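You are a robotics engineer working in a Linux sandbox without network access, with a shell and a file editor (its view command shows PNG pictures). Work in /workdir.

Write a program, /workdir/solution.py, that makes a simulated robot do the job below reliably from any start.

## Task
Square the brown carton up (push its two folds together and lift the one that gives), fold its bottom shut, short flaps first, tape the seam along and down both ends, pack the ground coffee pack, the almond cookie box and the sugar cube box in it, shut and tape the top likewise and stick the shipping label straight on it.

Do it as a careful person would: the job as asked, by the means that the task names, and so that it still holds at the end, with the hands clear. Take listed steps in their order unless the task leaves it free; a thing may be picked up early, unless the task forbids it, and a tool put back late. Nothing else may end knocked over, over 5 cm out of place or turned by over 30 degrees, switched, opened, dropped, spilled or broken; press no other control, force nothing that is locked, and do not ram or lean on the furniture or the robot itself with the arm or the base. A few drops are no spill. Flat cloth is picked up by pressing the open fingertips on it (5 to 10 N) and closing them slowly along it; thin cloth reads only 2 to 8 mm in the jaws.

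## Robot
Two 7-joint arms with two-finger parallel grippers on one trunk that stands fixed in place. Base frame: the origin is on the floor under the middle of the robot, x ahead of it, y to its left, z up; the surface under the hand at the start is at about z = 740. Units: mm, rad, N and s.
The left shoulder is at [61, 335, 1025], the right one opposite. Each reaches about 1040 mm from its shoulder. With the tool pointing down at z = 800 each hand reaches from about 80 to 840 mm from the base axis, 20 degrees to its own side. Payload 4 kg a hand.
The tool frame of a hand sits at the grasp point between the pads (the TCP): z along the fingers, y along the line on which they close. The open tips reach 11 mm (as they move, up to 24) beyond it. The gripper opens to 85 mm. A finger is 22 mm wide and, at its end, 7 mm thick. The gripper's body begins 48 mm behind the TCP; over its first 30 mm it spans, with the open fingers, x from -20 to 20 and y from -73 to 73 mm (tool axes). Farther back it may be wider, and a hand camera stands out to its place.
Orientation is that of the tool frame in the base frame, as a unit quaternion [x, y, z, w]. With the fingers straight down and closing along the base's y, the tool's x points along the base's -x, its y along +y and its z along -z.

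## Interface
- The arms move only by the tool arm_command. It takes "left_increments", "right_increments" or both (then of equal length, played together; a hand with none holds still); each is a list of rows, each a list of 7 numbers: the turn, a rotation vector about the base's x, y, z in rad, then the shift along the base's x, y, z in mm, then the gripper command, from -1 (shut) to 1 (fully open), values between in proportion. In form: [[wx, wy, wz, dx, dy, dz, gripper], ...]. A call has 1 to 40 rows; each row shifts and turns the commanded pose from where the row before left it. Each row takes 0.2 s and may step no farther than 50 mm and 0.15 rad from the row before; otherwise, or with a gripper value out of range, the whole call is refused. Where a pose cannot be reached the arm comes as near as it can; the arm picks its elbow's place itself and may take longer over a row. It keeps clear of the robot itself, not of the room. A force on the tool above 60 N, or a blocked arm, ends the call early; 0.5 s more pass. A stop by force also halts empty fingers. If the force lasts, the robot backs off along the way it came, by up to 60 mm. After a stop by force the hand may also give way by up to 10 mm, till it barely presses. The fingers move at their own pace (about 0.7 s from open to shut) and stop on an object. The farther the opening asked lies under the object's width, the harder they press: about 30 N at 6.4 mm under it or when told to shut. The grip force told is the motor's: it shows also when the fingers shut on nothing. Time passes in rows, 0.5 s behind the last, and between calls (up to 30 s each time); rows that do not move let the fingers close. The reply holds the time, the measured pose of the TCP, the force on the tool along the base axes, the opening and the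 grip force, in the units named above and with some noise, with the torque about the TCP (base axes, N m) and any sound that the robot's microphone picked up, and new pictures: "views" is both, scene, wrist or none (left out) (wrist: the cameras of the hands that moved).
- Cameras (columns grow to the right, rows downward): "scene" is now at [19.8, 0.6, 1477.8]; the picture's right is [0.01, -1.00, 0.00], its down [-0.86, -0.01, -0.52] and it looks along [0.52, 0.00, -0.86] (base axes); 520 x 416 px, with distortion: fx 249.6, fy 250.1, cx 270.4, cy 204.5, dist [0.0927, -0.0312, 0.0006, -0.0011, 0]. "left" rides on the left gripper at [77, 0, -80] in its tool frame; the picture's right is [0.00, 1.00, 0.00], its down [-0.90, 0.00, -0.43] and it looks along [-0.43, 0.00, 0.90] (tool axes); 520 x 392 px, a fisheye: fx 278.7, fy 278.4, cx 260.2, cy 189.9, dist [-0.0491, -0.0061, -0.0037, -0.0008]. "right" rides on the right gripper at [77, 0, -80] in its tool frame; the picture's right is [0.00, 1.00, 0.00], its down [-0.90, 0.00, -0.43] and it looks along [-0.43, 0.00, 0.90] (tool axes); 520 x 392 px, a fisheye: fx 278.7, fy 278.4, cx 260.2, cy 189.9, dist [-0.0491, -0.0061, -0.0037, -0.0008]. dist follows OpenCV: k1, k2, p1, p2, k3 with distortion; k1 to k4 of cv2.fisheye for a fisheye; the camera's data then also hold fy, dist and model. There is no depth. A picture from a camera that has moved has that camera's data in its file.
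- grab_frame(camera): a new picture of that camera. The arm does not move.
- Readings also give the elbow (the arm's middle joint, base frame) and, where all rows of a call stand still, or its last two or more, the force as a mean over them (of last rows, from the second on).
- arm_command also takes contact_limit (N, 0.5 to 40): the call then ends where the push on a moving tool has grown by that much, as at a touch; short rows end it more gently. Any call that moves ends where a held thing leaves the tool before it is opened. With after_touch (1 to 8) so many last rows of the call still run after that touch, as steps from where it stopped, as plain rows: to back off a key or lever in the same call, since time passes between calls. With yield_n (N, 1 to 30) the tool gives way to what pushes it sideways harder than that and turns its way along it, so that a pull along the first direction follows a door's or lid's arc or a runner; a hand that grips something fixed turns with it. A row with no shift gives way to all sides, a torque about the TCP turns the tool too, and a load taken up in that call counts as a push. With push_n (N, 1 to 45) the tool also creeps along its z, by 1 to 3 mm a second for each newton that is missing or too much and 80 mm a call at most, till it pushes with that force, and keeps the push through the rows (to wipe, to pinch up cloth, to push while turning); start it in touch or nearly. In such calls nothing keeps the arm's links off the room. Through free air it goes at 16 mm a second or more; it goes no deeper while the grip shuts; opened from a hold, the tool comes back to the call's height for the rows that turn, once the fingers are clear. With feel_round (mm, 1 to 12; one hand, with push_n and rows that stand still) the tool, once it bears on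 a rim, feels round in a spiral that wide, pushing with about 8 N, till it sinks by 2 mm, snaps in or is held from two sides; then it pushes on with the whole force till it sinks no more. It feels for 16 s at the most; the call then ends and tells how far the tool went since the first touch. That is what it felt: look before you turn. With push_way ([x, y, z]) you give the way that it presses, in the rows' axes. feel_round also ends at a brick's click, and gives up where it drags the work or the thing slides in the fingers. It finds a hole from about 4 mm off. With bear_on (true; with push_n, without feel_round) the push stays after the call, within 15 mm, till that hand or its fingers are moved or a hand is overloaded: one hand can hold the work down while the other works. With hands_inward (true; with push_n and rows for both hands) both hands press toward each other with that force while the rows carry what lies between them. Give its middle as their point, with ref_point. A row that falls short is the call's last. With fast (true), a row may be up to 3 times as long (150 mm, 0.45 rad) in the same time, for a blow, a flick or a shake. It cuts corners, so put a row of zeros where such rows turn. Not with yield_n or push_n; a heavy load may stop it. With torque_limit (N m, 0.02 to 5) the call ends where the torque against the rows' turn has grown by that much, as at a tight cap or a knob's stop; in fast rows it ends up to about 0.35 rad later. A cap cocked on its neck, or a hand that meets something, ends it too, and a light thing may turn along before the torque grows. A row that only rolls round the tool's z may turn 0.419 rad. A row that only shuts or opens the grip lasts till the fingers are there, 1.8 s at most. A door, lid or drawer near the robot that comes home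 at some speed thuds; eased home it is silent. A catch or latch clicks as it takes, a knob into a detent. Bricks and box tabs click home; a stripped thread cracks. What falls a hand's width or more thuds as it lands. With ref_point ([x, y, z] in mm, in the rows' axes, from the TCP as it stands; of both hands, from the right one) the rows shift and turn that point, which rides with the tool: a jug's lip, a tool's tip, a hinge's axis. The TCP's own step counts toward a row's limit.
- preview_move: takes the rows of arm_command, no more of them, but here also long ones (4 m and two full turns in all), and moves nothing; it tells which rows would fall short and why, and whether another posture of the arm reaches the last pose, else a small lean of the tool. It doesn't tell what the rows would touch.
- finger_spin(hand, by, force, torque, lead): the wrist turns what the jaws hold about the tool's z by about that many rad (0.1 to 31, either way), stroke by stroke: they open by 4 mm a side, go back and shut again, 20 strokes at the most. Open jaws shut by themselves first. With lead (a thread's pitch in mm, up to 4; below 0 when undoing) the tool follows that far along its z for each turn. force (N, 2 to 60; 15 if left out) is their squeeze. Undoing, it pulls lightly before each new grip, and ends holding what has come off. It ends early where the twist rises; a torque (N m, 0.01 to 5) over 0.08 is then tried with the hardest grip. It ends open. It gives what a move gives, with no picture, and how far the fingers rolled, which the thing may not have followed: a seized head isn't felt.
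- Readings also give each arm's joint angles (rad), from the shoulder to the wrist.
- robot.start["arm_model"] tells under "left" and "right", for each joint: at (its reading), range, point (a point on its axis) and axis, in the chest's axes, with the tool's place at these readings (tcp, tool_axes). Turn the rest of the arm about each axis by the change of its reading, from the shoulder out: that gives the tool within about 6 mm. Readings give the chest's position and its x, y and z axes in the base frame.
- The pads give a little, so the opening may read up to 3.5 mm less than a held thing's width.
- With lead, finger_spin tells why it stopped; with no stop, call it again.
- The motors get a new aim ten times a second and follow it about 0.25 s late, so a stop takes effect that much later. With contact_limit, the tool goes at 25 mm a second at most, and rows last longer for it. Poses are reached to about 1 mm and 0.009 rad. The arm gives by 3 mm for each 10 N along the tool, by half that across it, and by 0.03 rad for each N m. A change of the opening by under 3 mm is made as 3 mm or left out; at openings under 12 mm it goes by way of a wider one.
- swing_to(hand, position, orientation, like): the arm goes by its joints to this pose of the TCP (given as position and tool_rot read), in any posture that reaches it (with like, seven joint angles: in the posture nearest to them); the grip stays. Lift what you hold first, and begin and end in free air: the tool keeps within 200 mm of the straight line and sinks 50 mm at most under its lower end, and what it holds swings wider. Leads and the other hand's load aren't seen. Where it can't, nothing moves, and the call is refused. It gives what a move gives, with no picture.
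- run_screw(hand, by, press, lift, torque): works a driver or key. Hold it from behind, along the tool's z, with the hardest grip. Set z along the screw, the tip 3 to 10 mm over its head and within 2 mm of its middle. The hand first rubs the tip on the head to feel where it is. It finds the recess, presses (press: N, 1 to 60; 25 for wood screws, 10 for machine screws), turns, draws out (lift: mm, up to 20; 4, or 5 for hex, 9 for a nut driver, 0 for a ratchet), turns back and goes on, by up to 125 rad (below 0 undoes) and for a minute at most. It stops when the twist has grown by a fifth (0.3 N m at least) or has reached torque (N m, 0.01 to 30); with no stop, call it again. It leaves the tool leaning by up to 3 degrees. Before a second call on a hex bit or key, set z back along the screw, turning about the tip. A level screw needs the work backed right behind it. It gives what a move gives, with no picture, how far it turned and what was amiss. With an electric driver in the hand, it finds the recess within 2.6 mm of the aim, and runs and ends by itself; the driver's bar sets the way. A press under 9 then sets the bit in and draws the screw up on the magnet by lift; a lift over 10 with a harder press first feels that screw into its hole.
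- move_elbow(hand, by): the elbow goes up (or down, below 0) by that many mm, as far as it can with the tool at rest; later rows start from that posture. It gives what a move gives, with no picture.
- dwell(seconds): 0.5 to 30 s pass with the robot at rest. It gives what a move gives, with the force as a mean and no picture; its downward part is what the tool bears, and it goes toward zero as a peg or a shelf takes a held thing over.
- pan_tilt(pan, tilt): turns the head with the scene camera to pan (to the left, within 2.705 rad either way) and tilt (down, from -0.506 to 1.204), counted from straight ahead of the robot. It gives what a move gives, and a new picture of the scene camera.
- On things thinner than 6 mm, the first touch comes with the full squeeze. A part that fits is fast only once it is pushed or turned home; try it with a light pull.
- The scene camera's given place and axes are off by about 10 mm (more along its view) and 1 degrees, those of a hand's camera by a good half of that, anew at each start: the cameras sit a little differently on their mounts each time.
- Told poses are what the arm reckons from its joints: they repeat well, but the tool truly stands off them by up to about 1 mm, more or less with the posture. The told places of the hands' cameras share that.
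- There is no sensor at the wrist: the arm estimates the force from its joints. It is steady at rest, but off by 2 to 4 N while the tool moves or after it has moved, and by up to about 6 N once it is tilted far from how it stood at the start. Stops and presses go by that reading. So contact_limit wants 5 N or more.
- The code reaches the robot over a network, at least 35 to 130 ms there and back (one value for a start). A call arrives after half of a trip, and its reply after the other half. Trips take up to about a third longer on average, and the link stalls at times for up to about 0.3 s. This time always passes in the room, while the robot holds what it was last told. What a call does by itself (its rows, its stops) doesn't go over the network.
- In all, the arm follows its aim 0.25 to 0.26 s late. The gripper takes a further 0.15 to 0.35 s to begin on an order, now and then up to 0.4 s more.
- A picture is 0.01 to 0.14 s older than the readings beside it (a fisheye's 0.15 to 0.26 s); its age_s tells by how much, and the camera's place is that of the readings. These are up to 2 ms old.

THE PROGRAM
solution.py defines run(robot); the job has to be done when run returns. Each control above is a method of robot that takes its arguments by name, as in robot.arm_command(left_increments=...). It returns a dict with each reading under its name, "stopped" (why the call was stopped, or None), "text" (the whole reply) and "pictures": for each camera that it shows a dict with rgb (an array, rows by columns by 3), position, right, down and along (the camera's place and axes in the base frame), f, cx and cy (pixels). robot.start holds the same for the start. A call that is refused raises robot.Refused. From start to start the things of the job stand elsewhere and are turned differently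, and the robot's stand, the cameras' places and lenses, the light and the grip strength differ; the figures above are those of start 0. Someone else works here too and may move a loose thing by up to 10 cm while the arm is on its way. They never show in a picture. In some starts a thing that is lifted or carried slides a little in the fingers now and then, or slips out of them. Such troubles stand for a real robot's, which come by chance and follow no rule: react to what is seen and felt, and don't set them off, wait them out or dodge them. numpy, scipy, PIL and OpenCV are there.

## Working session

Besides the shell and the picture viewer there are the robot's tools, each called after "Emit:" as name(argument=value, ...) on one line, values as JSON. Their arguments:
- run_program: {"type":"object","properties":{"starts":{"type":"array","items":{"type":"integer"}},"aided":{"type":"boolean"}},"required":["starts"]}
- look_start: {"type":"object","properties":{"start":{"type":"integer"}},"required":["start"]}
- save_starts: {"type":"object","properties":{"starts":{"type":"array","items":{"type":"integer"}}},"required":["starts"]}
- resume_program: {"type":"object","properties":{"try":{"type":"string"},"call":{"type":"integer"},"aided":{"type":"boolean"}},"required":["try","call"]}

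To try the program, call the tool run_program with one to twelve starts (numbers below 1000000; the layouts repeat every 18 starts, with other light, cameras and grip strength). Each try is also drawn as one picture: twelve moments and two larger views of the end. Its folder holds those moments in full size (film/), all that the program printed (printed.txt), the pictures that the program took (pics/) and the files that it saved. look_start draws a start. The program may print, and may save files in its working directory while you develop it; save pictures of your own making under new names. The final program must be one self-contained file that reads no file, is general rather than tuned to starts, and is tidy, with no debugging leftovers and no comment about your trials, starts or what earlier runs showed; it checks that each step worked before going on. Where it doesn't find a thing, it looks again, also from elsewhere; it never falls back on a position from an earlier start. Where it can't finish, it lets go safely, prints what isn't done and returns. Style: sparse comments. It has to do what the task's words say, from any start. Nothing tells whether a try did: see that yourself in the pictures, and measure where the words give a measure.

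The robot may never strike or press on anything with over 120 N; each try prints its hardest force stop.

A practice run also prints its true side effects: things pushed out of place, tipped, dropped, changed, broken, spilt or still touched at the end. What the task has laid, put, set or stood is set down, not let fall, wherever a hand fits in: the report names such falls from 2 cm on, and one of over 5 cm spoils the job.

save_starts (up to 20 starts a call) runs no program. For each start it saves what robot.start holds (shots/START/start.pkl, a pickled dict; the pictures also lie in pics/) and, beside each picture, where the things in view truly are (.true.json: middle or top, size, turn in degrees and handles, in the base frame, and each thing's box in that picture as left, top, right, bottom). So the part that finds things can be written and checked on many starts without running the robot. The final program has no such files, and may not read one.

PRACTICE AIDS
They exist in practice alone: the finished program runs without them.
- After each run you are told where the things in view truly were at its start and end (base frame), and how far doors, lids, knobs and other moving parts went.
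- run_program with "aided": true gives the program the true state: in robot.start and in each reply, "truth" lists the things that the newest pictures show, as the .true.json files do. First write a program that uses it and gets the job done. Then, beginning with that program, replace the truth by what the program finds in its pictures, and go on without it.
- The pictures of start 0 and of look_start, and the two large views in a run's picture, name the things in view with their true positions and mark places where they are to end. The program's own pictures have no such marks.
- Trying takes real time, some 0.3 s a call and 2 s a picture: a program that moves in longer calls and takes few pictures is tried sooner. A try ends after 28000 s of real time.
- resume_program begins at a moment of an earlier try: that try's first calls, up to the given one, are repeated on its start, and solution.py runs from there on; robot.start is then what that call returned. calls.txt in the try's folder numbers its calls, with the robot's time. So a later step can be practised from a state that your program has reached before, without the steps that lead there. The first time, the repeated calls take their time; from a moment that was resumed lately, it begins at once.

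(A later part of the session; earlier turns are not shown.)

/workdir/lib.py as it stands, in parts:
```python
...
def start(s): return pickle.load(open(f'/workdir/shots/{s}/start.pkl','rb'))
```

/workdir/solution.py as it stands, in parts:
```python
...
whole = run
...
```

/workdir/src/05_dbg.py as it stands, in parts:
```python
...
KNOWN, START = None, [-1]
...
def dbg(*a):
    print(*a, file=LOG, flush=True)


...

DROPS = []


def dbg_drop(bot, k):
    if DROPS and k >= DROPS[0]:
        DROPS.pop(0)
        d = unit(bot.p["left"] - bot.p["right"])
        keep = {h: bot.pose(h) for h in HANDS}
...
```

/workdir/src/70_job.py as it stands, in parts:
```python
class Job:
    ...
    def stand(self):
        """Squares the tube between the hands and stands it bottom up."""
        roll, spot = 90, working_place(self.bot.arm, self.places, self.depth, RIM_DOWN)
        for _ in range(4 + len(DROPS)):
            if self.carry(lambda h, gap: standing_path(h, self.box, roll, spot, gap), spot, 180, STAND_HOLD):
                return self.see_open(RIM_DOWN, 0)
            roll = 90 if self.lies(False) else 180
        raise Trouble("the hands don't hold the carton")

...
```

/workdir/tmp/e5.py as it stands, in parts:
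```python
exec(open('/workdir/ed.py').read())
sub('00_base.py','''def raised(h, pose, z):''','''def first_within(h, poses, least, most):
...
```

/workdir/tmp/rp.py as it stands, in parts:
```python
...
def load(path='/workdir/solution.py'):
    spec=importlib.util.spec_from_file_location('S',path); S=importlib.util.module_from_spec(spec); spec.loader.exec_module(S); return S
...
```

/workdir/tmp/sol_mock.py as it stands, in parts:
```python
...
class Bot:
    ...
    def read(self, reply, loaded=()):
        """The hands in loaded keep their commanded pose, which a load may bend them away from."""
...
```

```bash
cd /workdir && python3 - <<'E'
exec(open('/workdir/ed.py').read())
s=open('src/05_dbg.py').read()
s=s.replace('''DROPS = []


def dbg_drop(bot, k):
    if DROPS and k >= DROPS[0]:
        DROPS.pop(0)
''','''DROPS = {}


def dbg_drop(bot, k):
    who = sys._getframe(2).f_code.co_name
    if k >= DROPS.get(who, 99):
        DROPS.pop(who)
''')
open('src/05_dbg.py','w').write(s)
s=open('src/70_job.py').read()
s=s.replace('4 + len(DROPS)','4')
open('src/70_job.py','w').write(s)
E
cat > tmp/e1.py <<'E'
def run(robot):
    pic = robot.start["pictures"]["scene"]
    n = KNOWN["F"].get("%.2f%.2f" % (pic["cx"], pic["f"]), int(pic["cx"] * 100))
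    DROPS.update(stand=(-3, 2, 7, 12)[n % 4], flip=(-3, 2, 7, 12, 17, 22)[n % 6])
    dbg("DROPS", n, DROPS)
    whole(robot)
E
python3 exp.py tmp/e1.py until=6; python3 -c "
import json; k=json.load(open('tmp/known.json')); print(sorted(k['F'].values()))"; grep -n "cost\|def squaring_place" -A0 src/60_plan.py
```

```text
2192 lines
[0, 1, 2, 4, 5, 6, 7, 8, 9, 10, 11, 12, 13, 15, 16, 17, 18, 20, 21, 22, 23, 24, 25, 26, 27, 28, 29, 30, 31, 32, 33, 34, 35, 36, 37, 38, 39, 40, 43, 45, 46, 47, 48, 49, 50, 51, 52, 53, 58, 76, 94, 112, 130, 148, 166, 184, 202]
4:    """The first of the ranked (cost, place) whose paths the arms manage well, else the best of them."""
--
6:    for cost, place in ranked[:tries]:
--
12:        dbg("   try %.0f %.0f %.0f cost %.0f ease %.2f" % (*place.c[:2], place.yaw, cost, ease))
--
25:    for cost, place in sorted(ranked, key=lambda r: r[0]):
--
27:            out.append((cost, place))
--
33:def squaring_place(arms, places):
--
51:            cost = 4 * max(0, 14 - f) + 20 * max(0, 4 - f) + 3 * max(0, -d) + 0.05 * abs(wrap(o.yaw + 88))**1.7 + 0.3 * max(0, 380 - x)
52:            cost += 0.8 * max(0, norm((o.at(140 - SHOVE, 0) - (61, 335, TABLE))) - 700)
--
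54:                cost += 15 + 5 * max(0, 10 - e) + 0.08 * norm(o.at(70, 0) - centre) + 0.1 * abs(wrap(o.yaw - flat.yaw))
55:            ranked.append((cost, o))
--
57:    ranked = spaced((cost + 6 * max(0, least - room.gap(np.vstack([slide_place(flat, o, k).put(rim) for k in np.linspace(0, 1, 9)]))), o)
58:                    for cost, o in sorted(ranked, key=lambda r: r[0])[:250])
--
88:        cost = 2 * max(0, 45 - room.gap(o.put(body))) + 3 * max(0, 15 - near) + 20 * max(0, 3 - min(near, room.gap(o.put(body)) - 8))
89:        cost += 0.3 * max(0, 110 - room.gap(o.put(body))) * (rim == RIM_UP)
90:        cost += 4 * max(0, 85 - depth(o.c)) + 0.15 * math.hypot(x - 485, y + 205) + 0.5 * max(0, math.hypot(x - 61, y - 335) - 715)
--
92:        cost += 3 * max(0, 100 - handle) + 30 * max(0, 88 - handle)
93:        ranked.append((cost, o))
--
158:            cost = 3 * max(0, 45 - room.gap(o.put(footprint(size)))) + 600 * cloth(o.put(around)) + max(0, -depth(o.c))
159:            ranked.append((cost + 0.4 * max(0, 100 - y) + 0.1 * abs(x - 480), o))
```

Emit:
run_program(starts=[0,1,2,5,4,15], aided=true)

```text
start 0: the program ran to its end; ended at 453 s after 218 calls; force stops 0; side effects: none; picture: runs/060_start0/film.png
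truly, at the start (base frame, mm): brown carton middle [360.0, -152.0, 742.0], turned -106.0 degrees; ground coffee pack middle [356.0, 32.0, 760.0], turned 5.0 degrees; brown carton inside top [317.0, -140.0, 813.0], turned -106.0 degrees; almond cookie box middle [275.0, 252.0, 759.0], turned -153.0 degrees; sugar cube box middle [463.0, 172.0, 755.0], turned 114.0 degrees; shipping label middle [531.0, 30.0, 815.0], turned -93.0 degrees; brown carton front top flap middle [442.0, -177.0, 742.0], turned to 0.0 degrees (shut 90.0, open 0.0); brown carton left top flap middle [447.0, -147.0, 748.0], turned to 0.0 degrees (shut 90.0, open 0.0); brown carton back top flap middle [403.0, -311.0, 751.0], turned to 0.0 degrees (shut 90.0, open 0.0); carton leaflet middle [785.0, -183.0, 873.0], turned -91.0 degrees; red tape gun middle [456.0, -470.0, 769.0], turned 5.0 degrees; brown carton left wall middle [368.0, -124.0, 748.0], turned to 2.0 degrees (shut 90.0, open 0.0); brown carton back wall middle [320.0, -287.0, 751.0], turned to 178.0 degrees (shut 90.0, open 0.0); label feeder middle [561.0, 29.0, 777.0], turned -93.0 degrees; brown carton left bottom flap middle [289.0, -100.0, 748.0], turned to 0.0 degrees (shut 90.0, open 0.0); brown carton front bottom flap middle [277.0, -128.0, 742.0], turned to 0.0 degrees (shut 90.0, open 0.0)
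truly, at the end (base frame, mm): brown carton middle [465.0, -143.0, 792.0], turned 17.0 degrees; ground coffee pack middle [356.0, 32.0, 760.0], turned 5.0 degrees; brown carton inside top [486.0, -212.0, 748.0], turned 17.0 degrees; almond cookie box middle [275.0, 252.0, 759.0], turned -153.0 degrees; sugar cube box middle [463.0, 172.0, 755.0], turned 114.0 degrees; shipping label middle [531.0, 30.0, 815.0], turned -93.0 degrees; brown carton left top flap middle [392.0, -240.0, 875.0], turned to 0.2 degrees (shut 90.0, open 0.0); brown carton front top flap middle [465.0, -142.0, 879.0], turned to -0.7 degrees (shut 90.0, open 0.0); brown carton back top flap middle [513.0, -277.0, 879.0], turned to 2.1 degrees (shut 90.0, open 0.0); brown carton right top flap middle [586.0, -181.0, 875.0], turned to 1.1 degrees (shut 90.0, open 0.0); label feeder middle [561.0, 29.0, 777.0], turned -93.0 degrees; brown carton left wall middle [392.0, -241.0, 792.0], turned to 87.3 degrees (shut 90.0, open 0.0); brown carton back wall middle [513.0, -278.0, 793.0], turned to 92.7 degrees (shut 90.0, open 0.0); brown carton right wall middle [587.0, -181.0, 792.0], turned to 87.3 degrees (shut 90.0, open 0.0); brown carton left bottom flap middle [426.0, -229.0, 746.0], turned to 89.8 degrees (shut 90.0, open 0.0); brown carton front bottom flap middle [476.0, -177.0, 742.0], turned to 90.1 degrees (shut 90.0, open 0.0)
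truly, parts that move: brown carton front top flap turns from 90 (shut) to 0 (open) degrees: 0 at the start, -2.4 to 8.6 on the way, -0.7 at the end; brown carton left top flap turns from 90 (shut) to 0 (open) degrees: 0 at the start, 0 to 0.2 on the way, 0.2 at the end; brown carton back top flap turns from 90 (shut) to 0 (open) degrees: 0 at the start, -0.1 to 13.7 on the way, 2.1 at the end; brown carton left wall turns from 90 (shut) to 0 (open) degrees: 2 at the start, 2 to 128.7 on the way, 87.3 at the end; brown carton back wall turns from 90 (shut) to 0 (open) degrees: 178 at the start, 51.3 to 178 on the way, 92.7 at the end; brown carton left bottom flap turns from 90 (shut) to 0 (open) degrees: 0 at the start, 0 to 114.6 on the way, 89.8 at the end; brown carton front bottom flap turns from 90 (shut) to 0 (open) degrees: 0 at the start, -30.4 to 90.3 on the way, 90.1 at the end; brown carton back bottom flap turns from 90 (shut) to 0 (open) degrees: 0 at the start, -48.7 to 90.3 on the way, 89.9 at the end

start 1: the program ran to its end; ended at 430 s after 205 calls; force stops 0; side effects: none; picture: runs/060_start1/film.png
truly, at the start (base frame, mm): brown carton middle [518.0, -214.0, 742.0], turned -31.0 degrees; ground coffee pack middle [307.0, -26.0, 760.0], turned -1.0 degrees; brown carton inside top [495.0, -252.0, 813.0], turned -31.0 degrees; almond cookie box middle [290.0, 109.0, 759.0], turned -11.0 degrees; sugar cube box middle [431.0, 22.0, 755.0], turned -124.0 degrees; shipping label middle [582.0, 26.0, 815.0], turned -85.0 degrees; red tape gun middle [425.0, -581.0, 769.0], turned 6.0 degrees; label feeder middle [612.0, 29.0, 777.0], turned -85.0 degrees; brown carton back bottom flap middle [593.0, -361.0,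 751.0], turned to 0.0 degrees (shut 90.0, open 0.0); brown carton front bottom flap middle [473.0, -288.0, 742.0], turned to 0.0 degrees (shut 90.0, open 0.0); brown carton back wall middle [638.0, -287.0, 751.0], turned to 178.0 degrees (shut 90.0, open 0.0); brown carton left bottom flap middle [450.0, -269.0, 748.0], turned to 0.0 degrees (shut 90.0, open 0.0); brown carton left top flap middle [535.0, -128.0, 748.0], turned to 0.0 degrees (shut 90.0, open 0.0); red napkin middle [602.0, 271.0, 748.0], its own corners [[572.0, 398.0, 741.0], [641.0, 216.0, 754.0], [619.0, 318.0, 755.0], [730.0, 265.0, 749.0]], 36% lying open; brown carton front top flap middle [563.0, -141.0, 742.0], turned to 0.0 degrees (shut 90.0, open 0.0); brown carton left wall middle [492.0, -199.0, 748.0], turned to 2.0 degrees (shut 90.0, open 0.0)
truly, at the end (base frame, mm): brown carton middle [482.0, -161.0, 792.0], turned 14.0 degrees; ground coffee pack middle [307.0, -26.0, 760.0], turned -1.0 degrees; brown carton inside top [500.0, -230.0, 748.0], turned 14.0 degrees; almond cookie box middle [290.0, 109.0, 759.0], turned -11.0 degrees; sugar cube box middle [431.0, 22.0, 755.0], turned -124.0 degrees; shipping label middle [582.0, 26.0, 815.0], turned -85.0 degrees; brown carton left top flap middle [404.0, -254.0, 875.0], turned to 0.4 degrees (shut 90.0, open 0.0); brown carton front top flap middle [482.0, -160.0, 879.0], turned to -0.2 degrees (shut 90.0, open 0.0); brown carton back top flap middle [524.0, -297.0, 879.0], turned to 1.2 degrees (shut 90.0, open 0.0); brown carton right top flap middle [601.0, -204.0, 875.0], turned to 1.3 degrees (shut 90.0, open 0.0); brown carton left wall middle [404.0, -255.0, 793.0], turned to 87.3 degrees (shut 90.0, open 0.0); brown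 carton back wall middle [524.0, -298.0, 793.0], turned to 92.7 degrees (shut 90.0, open 0.0); label feeder middle [612.0, 29.0, 777.0], turned -85.0 degrees; brown carton right wall middle [602.0, -204.0, 793.0], turned to 87.3 degrees (shut 90.0, open 0.0); brown carton left bottom flap middle [438.0, -244.0, 746.0], turned to 89.8 degrees (shut 90.0, open 0.0); brown carton front bottom flap middle [491.0, -195.0, 742.0], turned to 90.1 degrees (shut 90.0, open 0.0)
truly, parts that move: brown carton back bottom flap turns from 90 (shut) to 0 (open) degrees: 0 at the start, -45 to 90.3 on the way, 89.9 at the end; brown carton front bottom flap turns from 90 (shut) to 0 (open) degrees: 0 at the start, -35.3 to 90.3 on the way, 90.1 at the end; brown carton back wall turns from 90 (shut) to 0 (open) degrees: 178 at the start, 51.4 to 178 on the way, 92.7 at the end; brown carton left bottom flap turns from 90 (shut) to 0 (open) degrees: 0 at the start, 0 to 114.3 on the way, 89.8 at the end; brown carton left top flap turns from 90 (shut) to 0 (open) degrees: 0 at the start, 0 to 0.4 on the way, 0.4 at the end; brown carton front top flap turns from 90 (shut) to 0 (open) degrees: 0 at the start, -2.8 to 9.2 on the way, -0.2 at the end; brown carton left wall turns from 90 (shut) to 0 (open) degrees: 2 at the start, 2 to 128.6 on the way, 87.3 at the end; brown carton back top flap turns from 90 (shut) to 0 (open) degrees: 0 at the start, 0 to 11.5 on the way, 1.2 at the end

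start 2: the program ran to its end; ended at 413 s after 229 calls; force stops 0; side effects: none; picture: runs/060_start2/film.png
truly, at the start (base frame, mm): brown carton middle [356.0, -51.0, 742.0], turned -92.0 degrees; ground coffee pack middle [312.0, 165.0, 760.0], turned 90.0 degrees; brown carton inside top [311.0, -50.0, 813.0], turned -92.0 degrees; almond cookie box middle [316.0, 297.0, 759.0], turned -21.0 degrees; sugar cube box middle [431.0, 173.0, 755.0], turned -70.0 degrees; shipping label middle [552.0, 194.0, 815.0], turned -81.0 degrees; carton leaflet middle [702.0, -136.0, 873.0], turned -93.0 degrees; red napkin middle [552.0, 421.0, 748.0], its own corners [[522.0, 548.0, 741.0], [591.0, 366.0, 754.0], [569.0, 468.0, 755.0], [680.0, 415.0, 749.0]], 36% lying open; brown carton back top flap middle [437.0, -194.0, 751.0], turned to 0.0 degrees (shut 90.0, open 0.0); brown carton front top flap middle [442.0, -54.0, 742.0], turned to 0.0 degrees (shut 90.0, open 0.0); brown carton left top flap middle [439.0, -24.0, 748.0], turned to 0.0 degrees (shut 90.0, open 0.0); label feeder middle [582.0, 199.0, 777.0], turned -81.0 degrees; brown carton back wall middle [351.0, -191.0, 751.0], turned to 178.0 degrees (shut 90.0, open 0.0); brown carton left wall middle [357.0, -21.0, 748.0], turned to 2.0 degrees (shut 90.0, open 0.0); red tape gun middle [378.0, -360.0, 769.0], turned 0.0 degrees; brown carton back bottom flap middle [265.0, -188.0, 751.0], turned to 0.0 degrees (shut 90.0, open 0.0)
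truly, at the end (base frame, mm): brown carton middle [392.0, -93.0, 861.0], turned -141.0 degrees; ground coffee pack middle [312.0, 165.0, 760.0], turned 90.0 degrees; brown carton inside top [437.0, -149.0, 906.0], turned -141.0 degrees; almond cookie box middle [316.0, 297.0, 759.0], turned -21.0 degrees; sugar cube box middle [431.0, 173.0, 755.0], turned -70.0 degrees; shipping label middle [552.0, 194.0, 815.0], turned -81.0 degrees; red tape gun middle [390.0, -358.0, 769.0], turned -1.0 degrees; red napkin middle [552.0, 421.0, 748.0], its own corners [[522.0, 548.0, 741.0], [591.0, 366.0, 754.0], [569.0, 468.0, 755.0], [680.0, 415.0, 749.0]], 36% lying open; brown carton back bottom flap middle [459.0, -187.0, 934.0], turned to 52.8 degrees (shut 90.0, open 0.0); brown carton right bottom flap middle [384.0, -193.0, 909.0], turned to 88.6 degrees (shut 90.0, open 0.0); brown carton back wall middle [477.0, -209.0, 861.0], turned to 92.6 degrees (shut 90.0, open 0.0); brown carton right wall middle [355.0, -215.0, 861.0], turned to 87.4 degrees (shut 90.0, open 0.0); label feeder middle [582.0, 199.0, 777.0], turned -81.0 degrees; brown carton front bottom flap middle [410.0, -115.0, 934.0], turned to 52.9 degrees (shut 90.0, open 0.0); brown carton back top flap middle [476.0, -208.0, 775.0], turned to 1.5 degrees (shut 90.0, open 0.0); brown carton right top flap middle [355.0, -215.0, 779.0], turned to 0.1 degrees (shut 90.0, open 0.0)
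truly, parts that move: brown carton back top flap turns from 90 (shut) to 0 (open) degrees: 0 at the start, -0.8 to 12.5 on the way, 1.5 at the end; brown carton front top flap turns from 90 (shut) to 0 (open) degrees: 0 at the start, -0.7 to 11 on the way, 0.6 at the end; brown carton left top flap turns from 90 (shut) to 0 (open) degrees: 0 at the start, 0 to 0 on the way, 0 at the end; brown carton back wall turns from 90 (shut) to 0 (open) degrees: 178 at the start, 50.7 to 178 on the way, 92.6 at the end; brown carton left wall turns from 90 (shut) to 0 (open) degrees: 2 at the start, 2 to 129.3 on the way, 87.4 at the end; brown carton back bottom flap turns from 90 (shut) to 0 (open) degrees: 0 at the start, -27.7 to 90.3 on the way, 52.8 at the end; brown carton left bottom flap turns from 90 (shut) to 0 (open) degrees: 0 at the start, -0.4 to 113.5 on the way, 88.6 at the end; brown carton front bottom flap turns from 90 (shut) to 0 (open) degrees: 0 at the start, -49.7 to 90.3 on the way, 52.9 at the end
The taping was broken off: a pose is out of reach.
The taping was broken off: a pose is out of reach.
The taping was broken off: a pose is out of reach.
Stopped: the seam isn't taped. Not done: taping the bottom, turning the carton over, opening the top, packing, folding the top, taping the top, labelling.

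start 5: the program ran to its end; ended at 374 s after 186 calls; force stops 0; side effects: none; picture: runs/060_start5/film.png
truly, at the start (base frame, mm): brown carton middle [567.0, -167.0, 742.0], turned -59.0 degrees; ground coffee pack middle [494.0, 28.0, 760.0], turned 9.0 degrees; brown carton inside top [529.0, -190.0, 813.0], turned -59.0 degrees; almond cookie box middle [498.0, 162.0, 759.0], turned 93.0 degrees; sugar cube box middle [614.0, 103.0, 755.0], turned -106.0 degrees; shipping label middle [706.0, 77.0, 815.0], turned -94.0 degrees; brown carton back bottom flap middle [566.0, -331.0, 751.0], turned to 0.0 degrees (shut 90.0, open 0.0); brown carton front bottom flap middle [494.0, -212.0, 742.0], turned to 0.0 degrees (shut 90.0, open 0.0); brown carton back wall middle [640.0, -286.0, 751.0], turned to 178.0 degrees (shut 90.0, open 0.0); brown carton left bottom flap middle [481.0, -184.0, 748.0], turned to 0.0 degrees (shut 90.0, open 0.0); brown carton left wall middle [552.0, -141.0, 748.0], turned to 2.0 degrees (shut 90.0, open 0.0); brown carton back top flap middle [714.0, -241.0, 751.0], turned to 0.0 degrees (shut 90.0, open 0.0); brown carton front top flap middle [641.0, -122.0, 742.0], turned to 0.0 degrees (shut 90.0, open 0.0); brown carton left top flap middle [622.0, -98.0, 748.0], turned to 0.0 degrees (shut 90.0, open 0.0); red tape gun middle [603.0, -508.0, 769.0], turned -4.0 degrees; label feeder middle [736.0, 75.0, 777.0], turned -94.0 degrees
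truly, at the end (base frame, mm): brown carton middle [510.0, -132.0, 792.0], turned 15.0 degrees; ground coffee pack middle [494.0, 28.0, 760.0], turned 9.0 degrees; brown carton inside top [529.0, -201.0, 748.0], turned 15.0 degrees; almond cookie box middle [498.0, 162.0, 759.0], turned 93.0 degrees; sugar cube box middle [614.0, 103.0, 755.0], turned -106.0 degrees; shipping label middle [706.0, 77.0, 815.0], turned -94.0 degrees; brown carton left top flap middle [434.0, -226.0, 875.0], turned to 1.2 degrees (shut 90.0, open 0.0); brown carton front top flap middle [510.0, -131.0, 879.0], turned to -1.1 degrees (shut 90.0, open 0.0); brown carton back top flap middle [552.0, -268.0, 879.0], turned to 0.8 degrees (shut 90.0, open 0.0); brown carton right top flap middle [629.0, -174.0, 875.0], turned to 1.1 degrees (shut 90.0, open 0.0); brown carton left wall middle [433.0, -227.0, 792.0], turned to 87.6 degrees (shut 90.0, open 0.0); brown carton back wall middle [553.0, -269.0, 792.0], turned to 92.4 degrees (shut 90.0, open 0.0); brown carton right wall middle [630.0, -174.0, 792.0], turned to 87.6 degrees (shut 90.0, open 0.0); brown carton left bottom flap middle [467.0, -216.0, 746.0], turned to 89.8 degrees (shut 90.0, open 0.0); brown carton front bottom flap middle [519.0, -166.0, 742.0], turned to 90.1 degrees (shut 90.0, open 0.0); brown carton back bottom flap middle [543.0, -234.0, 742.0], turned to 90.0 degrees (shut 90.0, open 0.0)
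truly, parts that move: brown carton back bottom flap turns from 90 (shut) to 0 (open) degrees: 0 at the start, -49.6 to 90.3 on the way, 90 at the end; brown carton front bottom flap turns from 90 (shut) to 0 (open) degrees: 0 at the start, -29 to 90.3 on the way, 90.1 at the end; brown carton back wall turns from 90 (shut) to 0 (open) degrees: 178 at the start, 51.3 to 178 on the way, 92.4 at the end; brown carton left bottom flap turns from 90 (shut) to 0 (open) degrees: 0 at the start, 0 to 109.5 on the way, 89.8 at the end; brown carton left wall turns from 90 (shut) to 0 (open) degrees: 2 at the start, 2 to 128.7 on the way, 87.6 at the end; brown carton back top flap turns from 90 (shut) to 0 (open) degrees: 0 at the start, -0.3 to 11.2 on the way, 0.8 at the end; brown carton front top flap turns from 90 (shut) to 0 (open) degrees: 0 at the start, -1.3 to 10.7 on the way, -1.1 at the end; brown carton left top flap turns from 90 (shut) to 0 (open) degrees: 0 at the start, 0 to 2.1 on the way, 1.2 at the end

start 4: the program ran to its end; ended at 210 s after 99 calls; force stops 0; side effects: none; picture: runs/060_start4/film.png
truly, at the start (base frame, mm): brown carton middle [401.0, -117.0, 742.0], turned -80.0 degrees; ground coffee pack middle [268.0, 71.0, 760.0], turned 168.0 degrees; brown carton inside top [357.0, -125.0, 813.0], turned -80.0 degrees; almond cookie box middle [273.0, 234.0, 759.0], turned 123.0 degrees; sugar cube box middle [446.0, 121.0, 755.0], turned -172.0 degrees; shipping label middle [545.0, 132.0, 815.0], turned -78.0 degrees; label feeder middle [575.0, 138.0, 777.0], turned -78.0 degrees; red napkin middle [553.0, 371.0, 748.0], its own corners [[522.0, 498.0, 741.0], [591.0, 316.0, 754.0], [569.0, 418.0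, 755.0], [680.0, 365.0, 749.0]], 36% lying open; brown carton back wall middle [426.0, -255.0, 751.0], turned to 178.0 degrees (shut 90.0, open 0.0); brown carton left wall middle [396.0, -87.0, 748.0], turned to 2.0 degrees (shut 90.0, open 0.0); brown carton left top flap middle [477.0, -73.0, 748.0], turned to 0.0 degrees (shut 90.0, open 0.0); brown carton back top flap middle [511.0, -239.0, 751.0], turned to 0.0 degrees (shut 90.0, open 0.0); brown carton front top flap middle [486.0, -102.0, 742.0], turned to 0.0 degrees (shut 90.0, open 0.0); brown carton left bottom flap middle [315.0, -102.0, 748.0], turned to 0.0 degrees (shut 90.0, open 0.0); brown carton back bottom flap middle [341.0, -270.0, 751.0], turned to 0.0 degrees (shut 90.0, open 0.0); brown carton front bottom flap middle [316.0, -132.0, 742.0], turned to 0.0 degrees (shut 90.0, open 0.0)
truly, at the end (base frame, mm): brown carton middle [358.0, 34.0, 842.0], turned -80.0 degrees; ground coffee pack middle [268.0, 71.0, 760.0], turned 168.0 degrees; brown carton inside top [326.0, -44.0, 852.0], turned -80.0 degrees; almond cookie box middle [273.0, 234.0, 759.0], turned 123.0 degrees; sugar cube box middle [446.0, 121.0, 755.0], turned -172.0 degrees; shipping label middle [545.0, 132.0, 815.0], turned -78.0 degrees; red tape gun middle [461.0, -443.0, 769.0], turned 3.0 degrees; red napkin middle [553.0, 371.0, 748.0], its own corners [[522.0, 498.0, 741.0], [591.0, 316.0, 754.0], [569.0, 418.0, 755.0], [680.0, 365.0, 749.0]], 36% lying open; brown carton front top flap middle [443.0, 48.0, 842.0], turned to 0.6 degrees (shut 90.0, open 0.0); label feeder middle [575.0, 138.0, 777.0], turned -78.0 degrees; brown carton left top flap middle [449.0, -10.0, 944.0], turned to 0.1 degrees (shut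 90.0, open 0.0); brown carton left wall middle [368.0, -24.0, 944.0], turned to 82.3 degrees (shut 90.0, open 0.0)
truly, parts that move: brown carton back wall turns from 90 (shut) to 0 (open) degrees: 178 at the start, 51 to 178 on the way, 97.7 at the end; brown carton left wall turns from 90 (shut) to 0 (open) degrees: 2 at the start, 2 to 129 on the way, 82.3 at the end; brown carton left top flap turns from 90 (shut) to 0 (open) degrees: 0 at the start, 0 to 0.1 on the way, 0.1 at the end; brown carton back top flap turns from 90 (shut) to 0 (open) degrees: 0 at the start, 0 to 0 on the way, -0 at the end; brown carton front top flap turns from 90 (shut) to 0 (open) degrees: 0 at the start, 0 to 0.6 on the way, 0.6 at the end; brown carton left bottom flap turns from 90 (shut) to 0 (open) degrees: 0 at the start, 0 to 0.3 on the way, 0.3 at the end; brown carton back bottom flap turns from 90 (shut) to 0 (open) degrees: 0 at the start, 0 to 0 on the way, -0 at the end; brown carton front bottom flap turns from 90 (shut) to 0 (open) degrees: 0 at the start, 0 to 0.1 on the way, 0.1 at the end
Stopped: a pose is out of reach. Not done: standing it bottom up, folding the bottom, taping the bottom, turning the carton over, opening the top, packing, folding the top, taping the top, labelling.

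start 15: the program ran to its end; ended at 327 s after 172 calls; force stops 0; side effects: coffee carton left top is still touched; picture: runs/060_start15/film.png
truly, at the start (base frame, mm): brown carton middle [429.0, -149.0, 742.0], turned -76.0 degrees; ground coffee pack middle [433.0, 23.0, 760.0], turned -11.0 degrees; brown carton inside top [386.0, -159.0, 813.0], turned -76.0 degrees; almond cookie box middle [487.0, 151.0, 759.0], turned -131.0 degrees; sugar cube box middle [725.0, -33.0, 755.0], turned -152.0 degrees; shipping label middle [697.0, 102.0, 815.0], turned -77.0 degrees; label feeder middle [726.0, 109.0, 777.0], turned -77.0 degrees; brown carton back wall middle [462.0, -285.0, 751.0], turned to 178.0 degrees (shut 90.0, open 0.0); brown carton back bottom flap middle [378.0, -305.0, 751.0], turned to 0.0 degrees (shut 90.0, open 0.0); brown carton back top flap middle [546.0, -265.0, 751.0], turned to 0.0 degrees (shut 90.0, open 0.0); brown carton left top flap middle [502.0, -100.0, 748.0], turned to 0.0 degrees (shut 90.0, open 0.0); red tape gun middle [514.0, -463.0, 769.0], turned 6.0 degrees; red napkin middle [702.0, 321.0, 748.0], its own corners [[672.0, 448.0, 741.0], [741.0, 266.0, 754.0], [719.0, 368.0, 755.0], [830.0, 315.0, 749.0]], 36% lying open; brown carton front top flap middle [513.0, -129.0, 742.0], turned to 0.0 degrees (shut 90.0, open 0.0); brown carton left wall middle [422.0, -120.0, 748.0], turned to 2.0 degrees (shut 90.0, open 0.0); brown carton front bottom flap middle [345.0, -169.0, 742.0], turned to 0.0 degrees (shut 90.0, open 0.0)
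truly, at the end (base frame, mm): brown carton middle [282.0, -17.0, 765.0], turned -3.0 degrees; ground coffee pack middle [433.0, 23.0, 760.0], turned -11.0 degrees; brown carton inside top [312.0, -89.0, 733.0], turned -3.0 degrees; almond cookie box middle [487.0, 151.0, 759.0], turned -131.0 degrees; sugar cube box middle [725.0, -33.0, 755.0], turned -152.0 degrees; shipping label middle [697.0, 102.0, 815.0], turned -77.0 degrees; red tape gun middle [510.0, -483.0, 769.0], turned 8.0 degrees; red napkin middle [702.0, 321.0, 748.0], its own corners [[672.0, 448.0, 741.0], [741.0, 266.0, 754.0], [719.0, 368.0, 755.0], [830.0, 315.0, 749.0]], 36% lying open
truly, parts that move: brown carton back wall turns from 90 (shut) to 0 (open) degrees: 178 at the start, 51.1 to 178 on the way, 92 at the end; brown carton back bottom flap turns from 90 (shut) to 0 (open) degrees: 0 at the start, -38.1 to 90.3 on the way, 89.9 at the end; brown carton back top flap turns from 90 (shut) to 0 (open) degrees: 0 at the start, -0.4 to 7.7 on the way, 0.3 at the end; brown carton left top flap turns from 90 (shut) to 0 (open) degrees: 0 at the start, 0 to 0 on the way, 0 at the end; brown carton front top flap turns from 90 (shut) to 0 (open) degrees: 0 at the start, -2.8 to 10.2 on the way, 1.4 at the end; brown carton left wall turns from 90 (shut) to 0 (open) degrees: 2 at the start, 2 to 128.9 on the way, 88 at the end; brown carton front bottom flap turns from 90 (shut) to 0 (open) degrees: 0 at the start, -42.1 to 90.3 on the way, 90.1 at the end; brown carton right wall turns from 90 (shut) to 0 (open) degrees: 2 at the start, 2 to 128.9 on the way, 88 at the end
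Stopped: the carton has slipped and can't be taken up again. Not done: turning the carton over, opening the top, packing, folding the top, taping the top, labelling.
```

```bash
cd /workdir && for s in 0 1 2 5 4 15; do echo "=== $s"; grep -E "DROPS|^==|give|squeeze|fallen|dropped|FAILED|SHORT" runs/060_start$s/log.txt | cut -c1-220 | awk '/give/{printf "%s ", $2; next} {print}' ; done
```

```text
=== 0
DROPS 0 {'stand': -3, 'flip': -3}
== 0 finding the things  call 0 t=0 
== 1 squaring the carton  call 22 t=42 
9.1 == 2 standing it bottom up  call 51 t=113 box 336 -153 -1.4
   squeeze 13.4 at -6
   T dropped at -3 c=339,-69,842 yaw=-91.0 tilt=82 bb=-0 bt=-0 bw=98 fb=0 ft=0 lb=0 lt=0 lw=82 rb=0 rw=82
-0.9    fallen [('0.80 332 -105 -1', True), ('-1.16 77 -397 -32', False)]
   squeeze 18.2 at -6
2.9    fallen [('0.92 340 -94 -1', True), ('-1.46 79 -284 21', False)]
   squeeze 12.3 at -6
9.8 14.2 20.6 21.2 == 3 folding the bottom  call 109 t=240 box 493 -211 18.2
== 4 taping the bottom  call 140 t=298 box 479 -215 16.5
== 5 turning the carton over  call 183 t=377 box 485 -211 16.7
   squeeze 24.1 at -6
   T dropped at -3 c=495,-114,861 yaw=-162.0 tilt=90 bb=90 bw=93 fb=90 ft=-0 lb=90 lw=87 rb=90 rt=1 rw=87
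0.5    fallen [('0.76 481 -195 16', True), ('0.90 515 -187 17', False)]
   squeeze 21.7 at -6
26.7 21.5 20.8 19.9 22.7 26.4 == 6 opening the top  call 217 t=452 box 493 -210 17.2
== 7 packing  call 217 t=452 box 493 -210 17.2
== 8 folding the top  call 217 t=452 box 493 -210 17.2
== 9 taping the top  call 217 t=452 box 493 -210 17.2
== 10 labelling  call 217 t=452 box 493 -210 17.2
== 11 end  call 217 t=452 box 493 -210 17.2
=== 1
DROPS 1 {'stand': 2, 'flip': 2}
== 0 finding the things  call 0 t=0 
== 1 squaring the carton  call 23 t=49 
9.8 == 2 standing it bottom up  call 52 t=123 box 543 -184 0.9
   squeeze 9.8 at -6
10.1    T dropped at 2 c=444,-112,842 yaw=-104.0 tilt=82 bb=0 bt=0 bw=98 fb=0 ft=0 lb=0 lt=0 lw=82 rb=1 rw=82
-0.2    fallen [('0.92 431 -181 -14', True), ('-1.58 536 -332 26', False)]
   squeeze 9.7 at -6
10.0 14.3 20.5 20.9 == 3 folding the bottom  call 84 t=194 box 491 -212 18.7
== 4 taping the bottom  call 115 t=253 box 484 -217 17.0
== 5 turning the carton over  call 169 t=349 box 487 -212 17.9
   squeeze 22.6 at -6
26.6    T dropped at 2 c=567,-63,861 yaw=-174.0 tilt=90 bb=90 bw=93 fb=90 ft=0 lb=90 lw=87 rb=90 rt=1 rw=87
0.3    fallen [('0.81 529 -135 3', True), ('0.94 575 -133 6', False)]
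   squeeze 19.1 at -6
26.9 21.2 20.3 20.0 22.5 26.7 == 6 opening the top  call 204 t=429 box 507 -231 14.8
== 7 packing  call 204 t=429 box 507 -231 14.8
== 8 folding the top  call 204 t=429 box 507 -231 14.8
== 9 taping the top  call 204 t=429 box 507 -231 14.8
== 10 labelling  call 204 t=429 box 507 -231 14.8
== 11 end  call 204 t=429 box 507 -231 14.8
=== 2
DROPS 2 {'stand': 7, 'flip': 7}
== 0 finding the things  call 0 t=0 
== 1 squaring the carton  call 24 t=48 
11.7 == 2 standing it bottom up  call 53 t=119 box 410 3 -0.6
   squeeze 12.9 at -6
10.8 14.6    T dropped at 7 c=390,-30,869 yaw=-158.0 tilt=91 bb=9 bt=0 bw=76 fb=8 ft=0 lb=0 lt=0 lw=104 rb=1 rw=104
4.1 6.4 == 3 folding the bottom  call 78 t=168 box 437 -135 41.0
== 4 taping the bottom  call 109 t=225 box 436 -148 38.7
   SHORT right hand : row 11 (row 11: joint 6 at its end (1 is at the shoulder); short by 16.0 mm and 0.087 rad)
   SHORT in travel
   SHORT right hand : row 2 (row 2: joint 6 at its end (1 is at the shoulder); short by 16.0 mm and 0.07 rad)
   SHORT in travel
FAILED a pose is out of reach | tape:1963 lay_strip:1943 tape_far_end:1914 travel:596 travel:591 play:521
   SHORT right hand : row 11 (row 11: joint 6 at its end (1 is at the shoulder); short by 9.0 mm and 0.052 rad)
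   SHORT in travel
   SHORT right hand : row 2 (row 2: joint 6 at its end (1 is at the shoulder); short by 24.0 mm and 0.122 rad)
   SHORT in travel
FAILED a pose is out of reach | tape:1963 lay_strip:1943 tape_far_end:1914 travel:596 travel:591 play:521
   SHORT right hand : row 11 (row 11: joint 6 at its end (1 is at the shoulder); short by 11.0 mm and 0.052 rad)
   SHORT in travel
   SHORT right hand : row 2 (row 2: joint 6 at its end (1 is at the shoulder); short by 15.0 mm and 0.07 rad)
   SHORT in travel
FAILED a pose is out of reach | tape:1963 lay_strip:1943 tape_far_end:1914 travel:596 travel:591 play:521
FAILED the seam isn't taped | run:2183 <lambda>:2171 tape:1973
=== 5
DROPS 5 {'stand': 2, 'flip': 22}
== 0 finding the things  call 0 t=0 
== 1 squaring the carton  call 17 t=30 
9.6 == 2 standing it bottom up  call 46 t=100 box 570 -146 13.7
   squeeze 7.7 at -6
9.5    T dropped at 2 c=474,-87,842 yaw=-91.0 tilt=82 bb=-0 bt=0 bw=98 fb=0 ft=0 lb=0 lt=0 lw=82 rw=82
-0.1    fallen [('0.94 476 -156 -0', True), ('-1.52 633 10 -53', False)]
   squeeze 9.4 at -6
9.1 13.7 20.0 20.6 == 3 folding the bottom  call 79 t=172 box 532 -201 15.2
== 4 taping the bottom  call 110 t=229 box 530 -196 13.3
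== 5 turning the carton over  call 157 t=314 box 531 -191 13.0
   squeeze 21.9 at -6
26.0 20.5 19.6 19.0 22.5    T dropped at 22 c=511,-133,792 yaw=15.0 tilt=90 bb=90 bt=1 bw=92 fb=90 ft=-1 lb=90 lt=1 lw=88 rb=90 rt=1 rw=88
26.5 == 6 opening the top  call 185 t=373 box 534 -202 14.6
== 7 packing  call 185 t=373 box 534 -202 14.6
== 8 folding the top  call 185 t=373 box 534 -202 14.6
== 9 taping the top  call 185 t=373 box 534 -202 14.6
== 10 labelling  call 185 t=373 box 534 -202 14.6
== 11 end  call 185 t=373 box 534 -202 14.6
=== 4
DROPS 4 {'stand': -3, 'flip': 17}
== 0 finding the things  call 0 t=0 
== 1 squaring the carton  call 20 t=35 
9.9 == 2 standing it bottom up  call 53 t=113 box 404 -75 6.1
   squeeze 15.5 at -6
   T dropped at -3 c=379,4,842 yaw=-76.0 tilt=82 bb=-0 bt=-0 bw=98 fb=0 ft=0 lb=0 lt=0 lw=82 rb=1 rw=82
0.6    fallen [('0.80 383 -32 11', True), ('-1.64 399 -248 24', False)]
   squeeze 18.0 at -6
5.9    SHORT left hand : row 3 (row 3: joint 4 at its end (1 is at the shoulder); short by 2.0 mm and 0.052 rad)
FAILED a pose is out of reach | run:2183 stand:1743 carry:1712 both:529 play:521
=== 15
DROPS 15 {'stand': 12, 'flip': 12}
== 0 finding the things  call 0 t=0 
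== 1 squaring the carton  call 17 t=31 
9.7 == 2 standing it bottom up  call 46 t=101 box 497 -155 -29.5
   squeeze 9.1 at -6
9.9 14.1 20.0    T dropped at 12 c=480,-140,861 yaw=-162.0 tilt=90 bb=-0 bt=0 bw=96 fb=0 ft=-0 lb=0 lt=0 lw=84 rb=0 rw=84
20.4 == 3 folding the bottom  call 69 t=141 box 493 -208 17.3
== 4 taping the bottom  call 100 t=198 box 484 -210 16.0
== 5 turning the carton over  call 147 t=281 box 483 -205 15.9
   squeeze 23.5 at -6
25.9 20.4 19.8    T dropped at 12 c=286,-17,769 yaw=-3.0 tilt=92 bb=90 bt=0 bw=92 fb=90 ft=1 lb=90 rb=90 rt=-0 rw=88
-1.0    fallen [('0.54 291 -28 -46', True), ('0.48 274 -91 4', False)]
   fallen [('0.45 288 -102 9', True), ('0.52 284 -92 5', False)]
FAILED the carton has slipped and can't be taken up again | run:2183 flip:1753 lies:1737
```

```bash
cd /workdir && awk '/^== 2/,/^== 3/' runs/060_start0/log.txt | grep -v "^        q" | cut -c1-200 | head -70
```

```text
== 2 standing it bottom up  call 51 t=113 box 336 -153 -1.4
   try 490 -210 18 cost 1 ease 0.22
   posture right 0.13 -> 0.43 [-1.52  1.24 -1.2   2.07 -0.37  1.14  0.53]
#52 carry:1700 t=115 |l 429,105,1030 F1,0,-2 w85 |r 306,-164,1090 F0,1,1 w85
#53 carry:1700 t=118 |l 429,105,1030 F0,0,-2 w85 |r 331,-290,1030 F-2,-0,-2 w60
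#54 carry:1700 t=120 |l 429,105,1030 F-0,0,-2 w85 |r 332,-290,1030 F-1,-0,-2 w60
#55 carry:1700 t=123 |l 339,-15,1030 F2,-2,-2 w60 |r 332,-290,1030 F-2,-0,-3 w60
#56 carry:1700 t=124 |l 339,-15,956 F2,-3,-2 w60 |r 332,-290,955 F0,-1,-2 w60
#57 carry:1701 t=126 |l 338,-38,896 F2,-2,-2 w60 |r 333,-268,897 F1,0,-3 w60
#58 carry:1704 t=128 |l 339,-61,896 F1,10,1 w62 |r 334,-244,897 F-1,-14,-1 w61
   squeeze 13.4 at -6
#59 carry:1712 t=130 |l 339,-61,1001 F2,9,-2 w62 |r 334,-245,1002 F-1,-12,-5 w62
#60 carry:1713 t=131 |l 339,-48,1002 F1,-3,-1 w60 |r 332,-257,1003 F-2,-1,-3 w60 heard=thud STOP row 3 (left hand): the held thing left the tool; the commanded pose is now the measured one
#61 carry:1713 t=132 |l 338,-48,1002 F2,-3,-1 w60 |r 334,-257,1002 F-1,-1,-4 w60
#62 carry:1713 t=134 |l 337,-66,1002 F2,-1,-1 w60 |r 333,-239,1002 F-2,-1,-3 w60
   T dropped at -3 c=339,-69,842 yaw=-91.0 tilt=82 bb=-0 bt=-0 bw=98 fb=0 ft=0 lb=0 lt=0 lw=82 rb=0 rw=82
   give -0.9
#64 set_down:2155 t=135 |l 337,-65,988 F2,-1,2 w60 |r 333,-239,986 F-0,-0,-4 w60 STOP row 4 (left hand): touch
#65 withdraw:2149 t=138 |l 339,-21,988 F2,-3,-1 w85 |r 333,-284,986 F0,-1,-2 w85
#66 withdraw:2150 t=138 |l 339,-21,1030 F2,-3,-1 w85 |r 333,-284,1030 F-3,-1,-3 w85
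   posture right 0.12 -> 0.04 [-0.42 -0.24 -0.9   1.78 -0.1   1.34 -0.49]
   posture left 0.10 -> 0.40 [-0.27  0.74 -1.5   1.52  0.74  1.56 -1.22]
#67 lies:1732 t=140 |l 338,-21,1090 F2,-2,-2 w85 |r 333,-285,1030 F-2,-0,-3 w85
#68 lies:1732 t=146 |l 430,117,1090 F1,-1,-1 w85 |r 332,-285,1030 F-1,1,-2 w85
#69 lies:1732 t=149 |l 430,117,1090 F1,1,-2 w85 |r 301,-152,1112 F0,1,2 w85
#70 lies:1732 t=150 |l 431,117,1030 F-0,-1,-0 w85 |r 301,-152,1112 F0,2,2 w85
   fallen [('0.80 332 -105 -1', True), ('-1.16 77 -397 -32', False)]
   carton q 0.80 moved -4.6 47.6 0.6 [] ERR -61.1 77.0 1.3
   T seen c=339,-44,835 yaw=-92.0 tilt=68 bb=-0 bt=-0 bw=112 fb=0 ft=0 lb=0 lt=0 lw=68 rw=68
   posture left 0.00 -> 0.00 [-0.81  1.21 -1.2   2.4   1.71 -0.51 -1.68]
   posture right 0.12 -> 0.42 [-1.44  1.23 -1.2   2.17 -0.45  1.    0.6 ]
#72 carry:1700 t=152 |l 430,117,1031 F-0,-1,-0 w85 |r 301,-152,1112 F0,2,2 w85
#73 carry:1700 t=155 |l 430,117,1031 F0,-0,-2 w85 |r 330,-243,1030 F-2,-2,-2 w60
#74 carry:1700 t=157 |l 430,117,1031 F-0,-0,-2 w85 |r 330,-243,1030 F-2,0,-3 w60
#75 carry:1700 t=160 |l 333,34,1030 F2,-1,-1 w60 |r 330,-243,1030 F-1,1,-3 w60
#76 carry:1700 t=161 |l 333,33,956 F1,-3,-1 w60 |r 330,-243,956 F-0,1,-3 w60
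#77 carry:1701 t=163 |l 333,11,896 F2,-2,-2 w60 |r 330,-220,896 F-2,-1,-1 w60
#78 carry:1704 t=165 |l 333,-13,902 F2,15,7 w64 |r 333,-199,895 F1,-19,0 w64
   squeeze 18.2 at -6
#79 carry:1712 t=167 |l 333,-14,948 F2,3,-1 w52 |r 333,-196,949 F-1,-5,-3 w60 STOP row 4 (right hand): the held thing left the tool; the commanded pose is now the measured one
#80 carry:1712 t=169 |l 332,-17,1003 F-0,8,-1 w62 |r 331,-194,1001 F-2,-9,-6 w68
   give 2.9
#81 set_down:2155 t=174 |l 331,-15,915 F1,1,-1 w60 |r 331,-195,915 F-3,-4,-2 w60 STOP row 13 (right hand): touch
#82 withdraw:2149 t=176 |l 332,29,915 F1,-2,-2 w85 |r 331,-239,915 F-0,0,-3 w85
#83 withdraw:2150 t=177 |l 331,29,1030 F2,-2,-2 w85 |r 330,-239,1030 F-3,-1,-3 w85
   posture right 0.07 -> 0.04 [-0.56 -0.18 -1.2   1.71 -0.05  1.34 -0.65]
#84 lies:1732 t=181 |l 430,163,1030 F-1,0,-1 w85 |r 297,-105,1112 F-0,1,1 w85
   fallen [('0.92 340 -94 -1', True), ('-1.46 79 -284 21', False)]
   carton q 0.92 moved 8.5 11.4 -0.6 [] ERR -72.3 70.4 -0.1
   T seen c=340,-22,842 yaw=-91.0 tilt=82 bb=-0 bt=-0 bw=98 fb=0 ft=0 lb=0 lt=0 lw=82 rb=0
   posture left -0.11 -> 0.04 [-0.52  0.82 -0.6   2.37 -1.44  1.15  1.48]
   posture right 0.07 -> 0.42 [-1.4   1.23 -1.2   2.18 -0.48  0.96  0.62]
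#86 carry:1700 t=183 |l 431,163,1031 F-1,0,-1 w85 |r 297,-105,1112 F0,1,1 w85
#87 carry:1700 t=186 |l 431,163,1030 F-0,0,-1 w85 |r 338,-232,1030 F-1,-1,-2 w60
#88 carry:1700 t=188 |l 430,163,1031 F-1,1,-1 w85 |r 337,-232,1030 F-2,-1,-4 w60
#89 carry:1700 t=191 |l 343,44,1030 F2,-2,-1 w60 |r 338,-232,1030 F-1,0,-3 w60
#90 carry:1700 t=200 |l 343,44,1030 F1,-3,-1 w60 |r 338,-232,1030 F-1,-0,-3 w60
#91 carry:1700 t=201 |l 342,44,956 F1,-1,-2 w60 |r 338,-233,956 F-0,0,-3 w60
#92 carry:1701 t=202 |l 343,21,896 F1,-3,-1 w60 |r 338,-210,896 F-1,-2,-4 w60
#93 carry:1704 t=205 |l 344,-3,896 F1,10,-1 w61 |r 340,-187,896 F-3,-13,-2 w62
   squeeze 12.3 at -6
#94 carry:1712 t=207 |l 344,-3,1001 F4,10,-4 w61 |r 340,-186,1001 F-2,-12,-4 w62
   give 9.8
#95 carry:1712 t=210 |l 391,-20,995 F1,14,-1 w61 |r 399,-208,995 F-1,-15,-4 w62
   give 14.2
#96 carry:1712 t=213 |l 474,-74,973 F-3,15,-3 w61 |r 512,-259,975 F1,-17,-3 w62
   give 20.6
#97 carry:1712 t=215 |l 514,-105,883 F-4,15,-1 w61 |r 568,-286,885 F5,-16,-1 w62
   give 21.2
   T over c=471,-143,873 yaw=-163.0 tilt=89 bb=-0 bt=-0 bw=91 fb=0 ft=0 lb=0 lt=0 lw=89 rw=89
```

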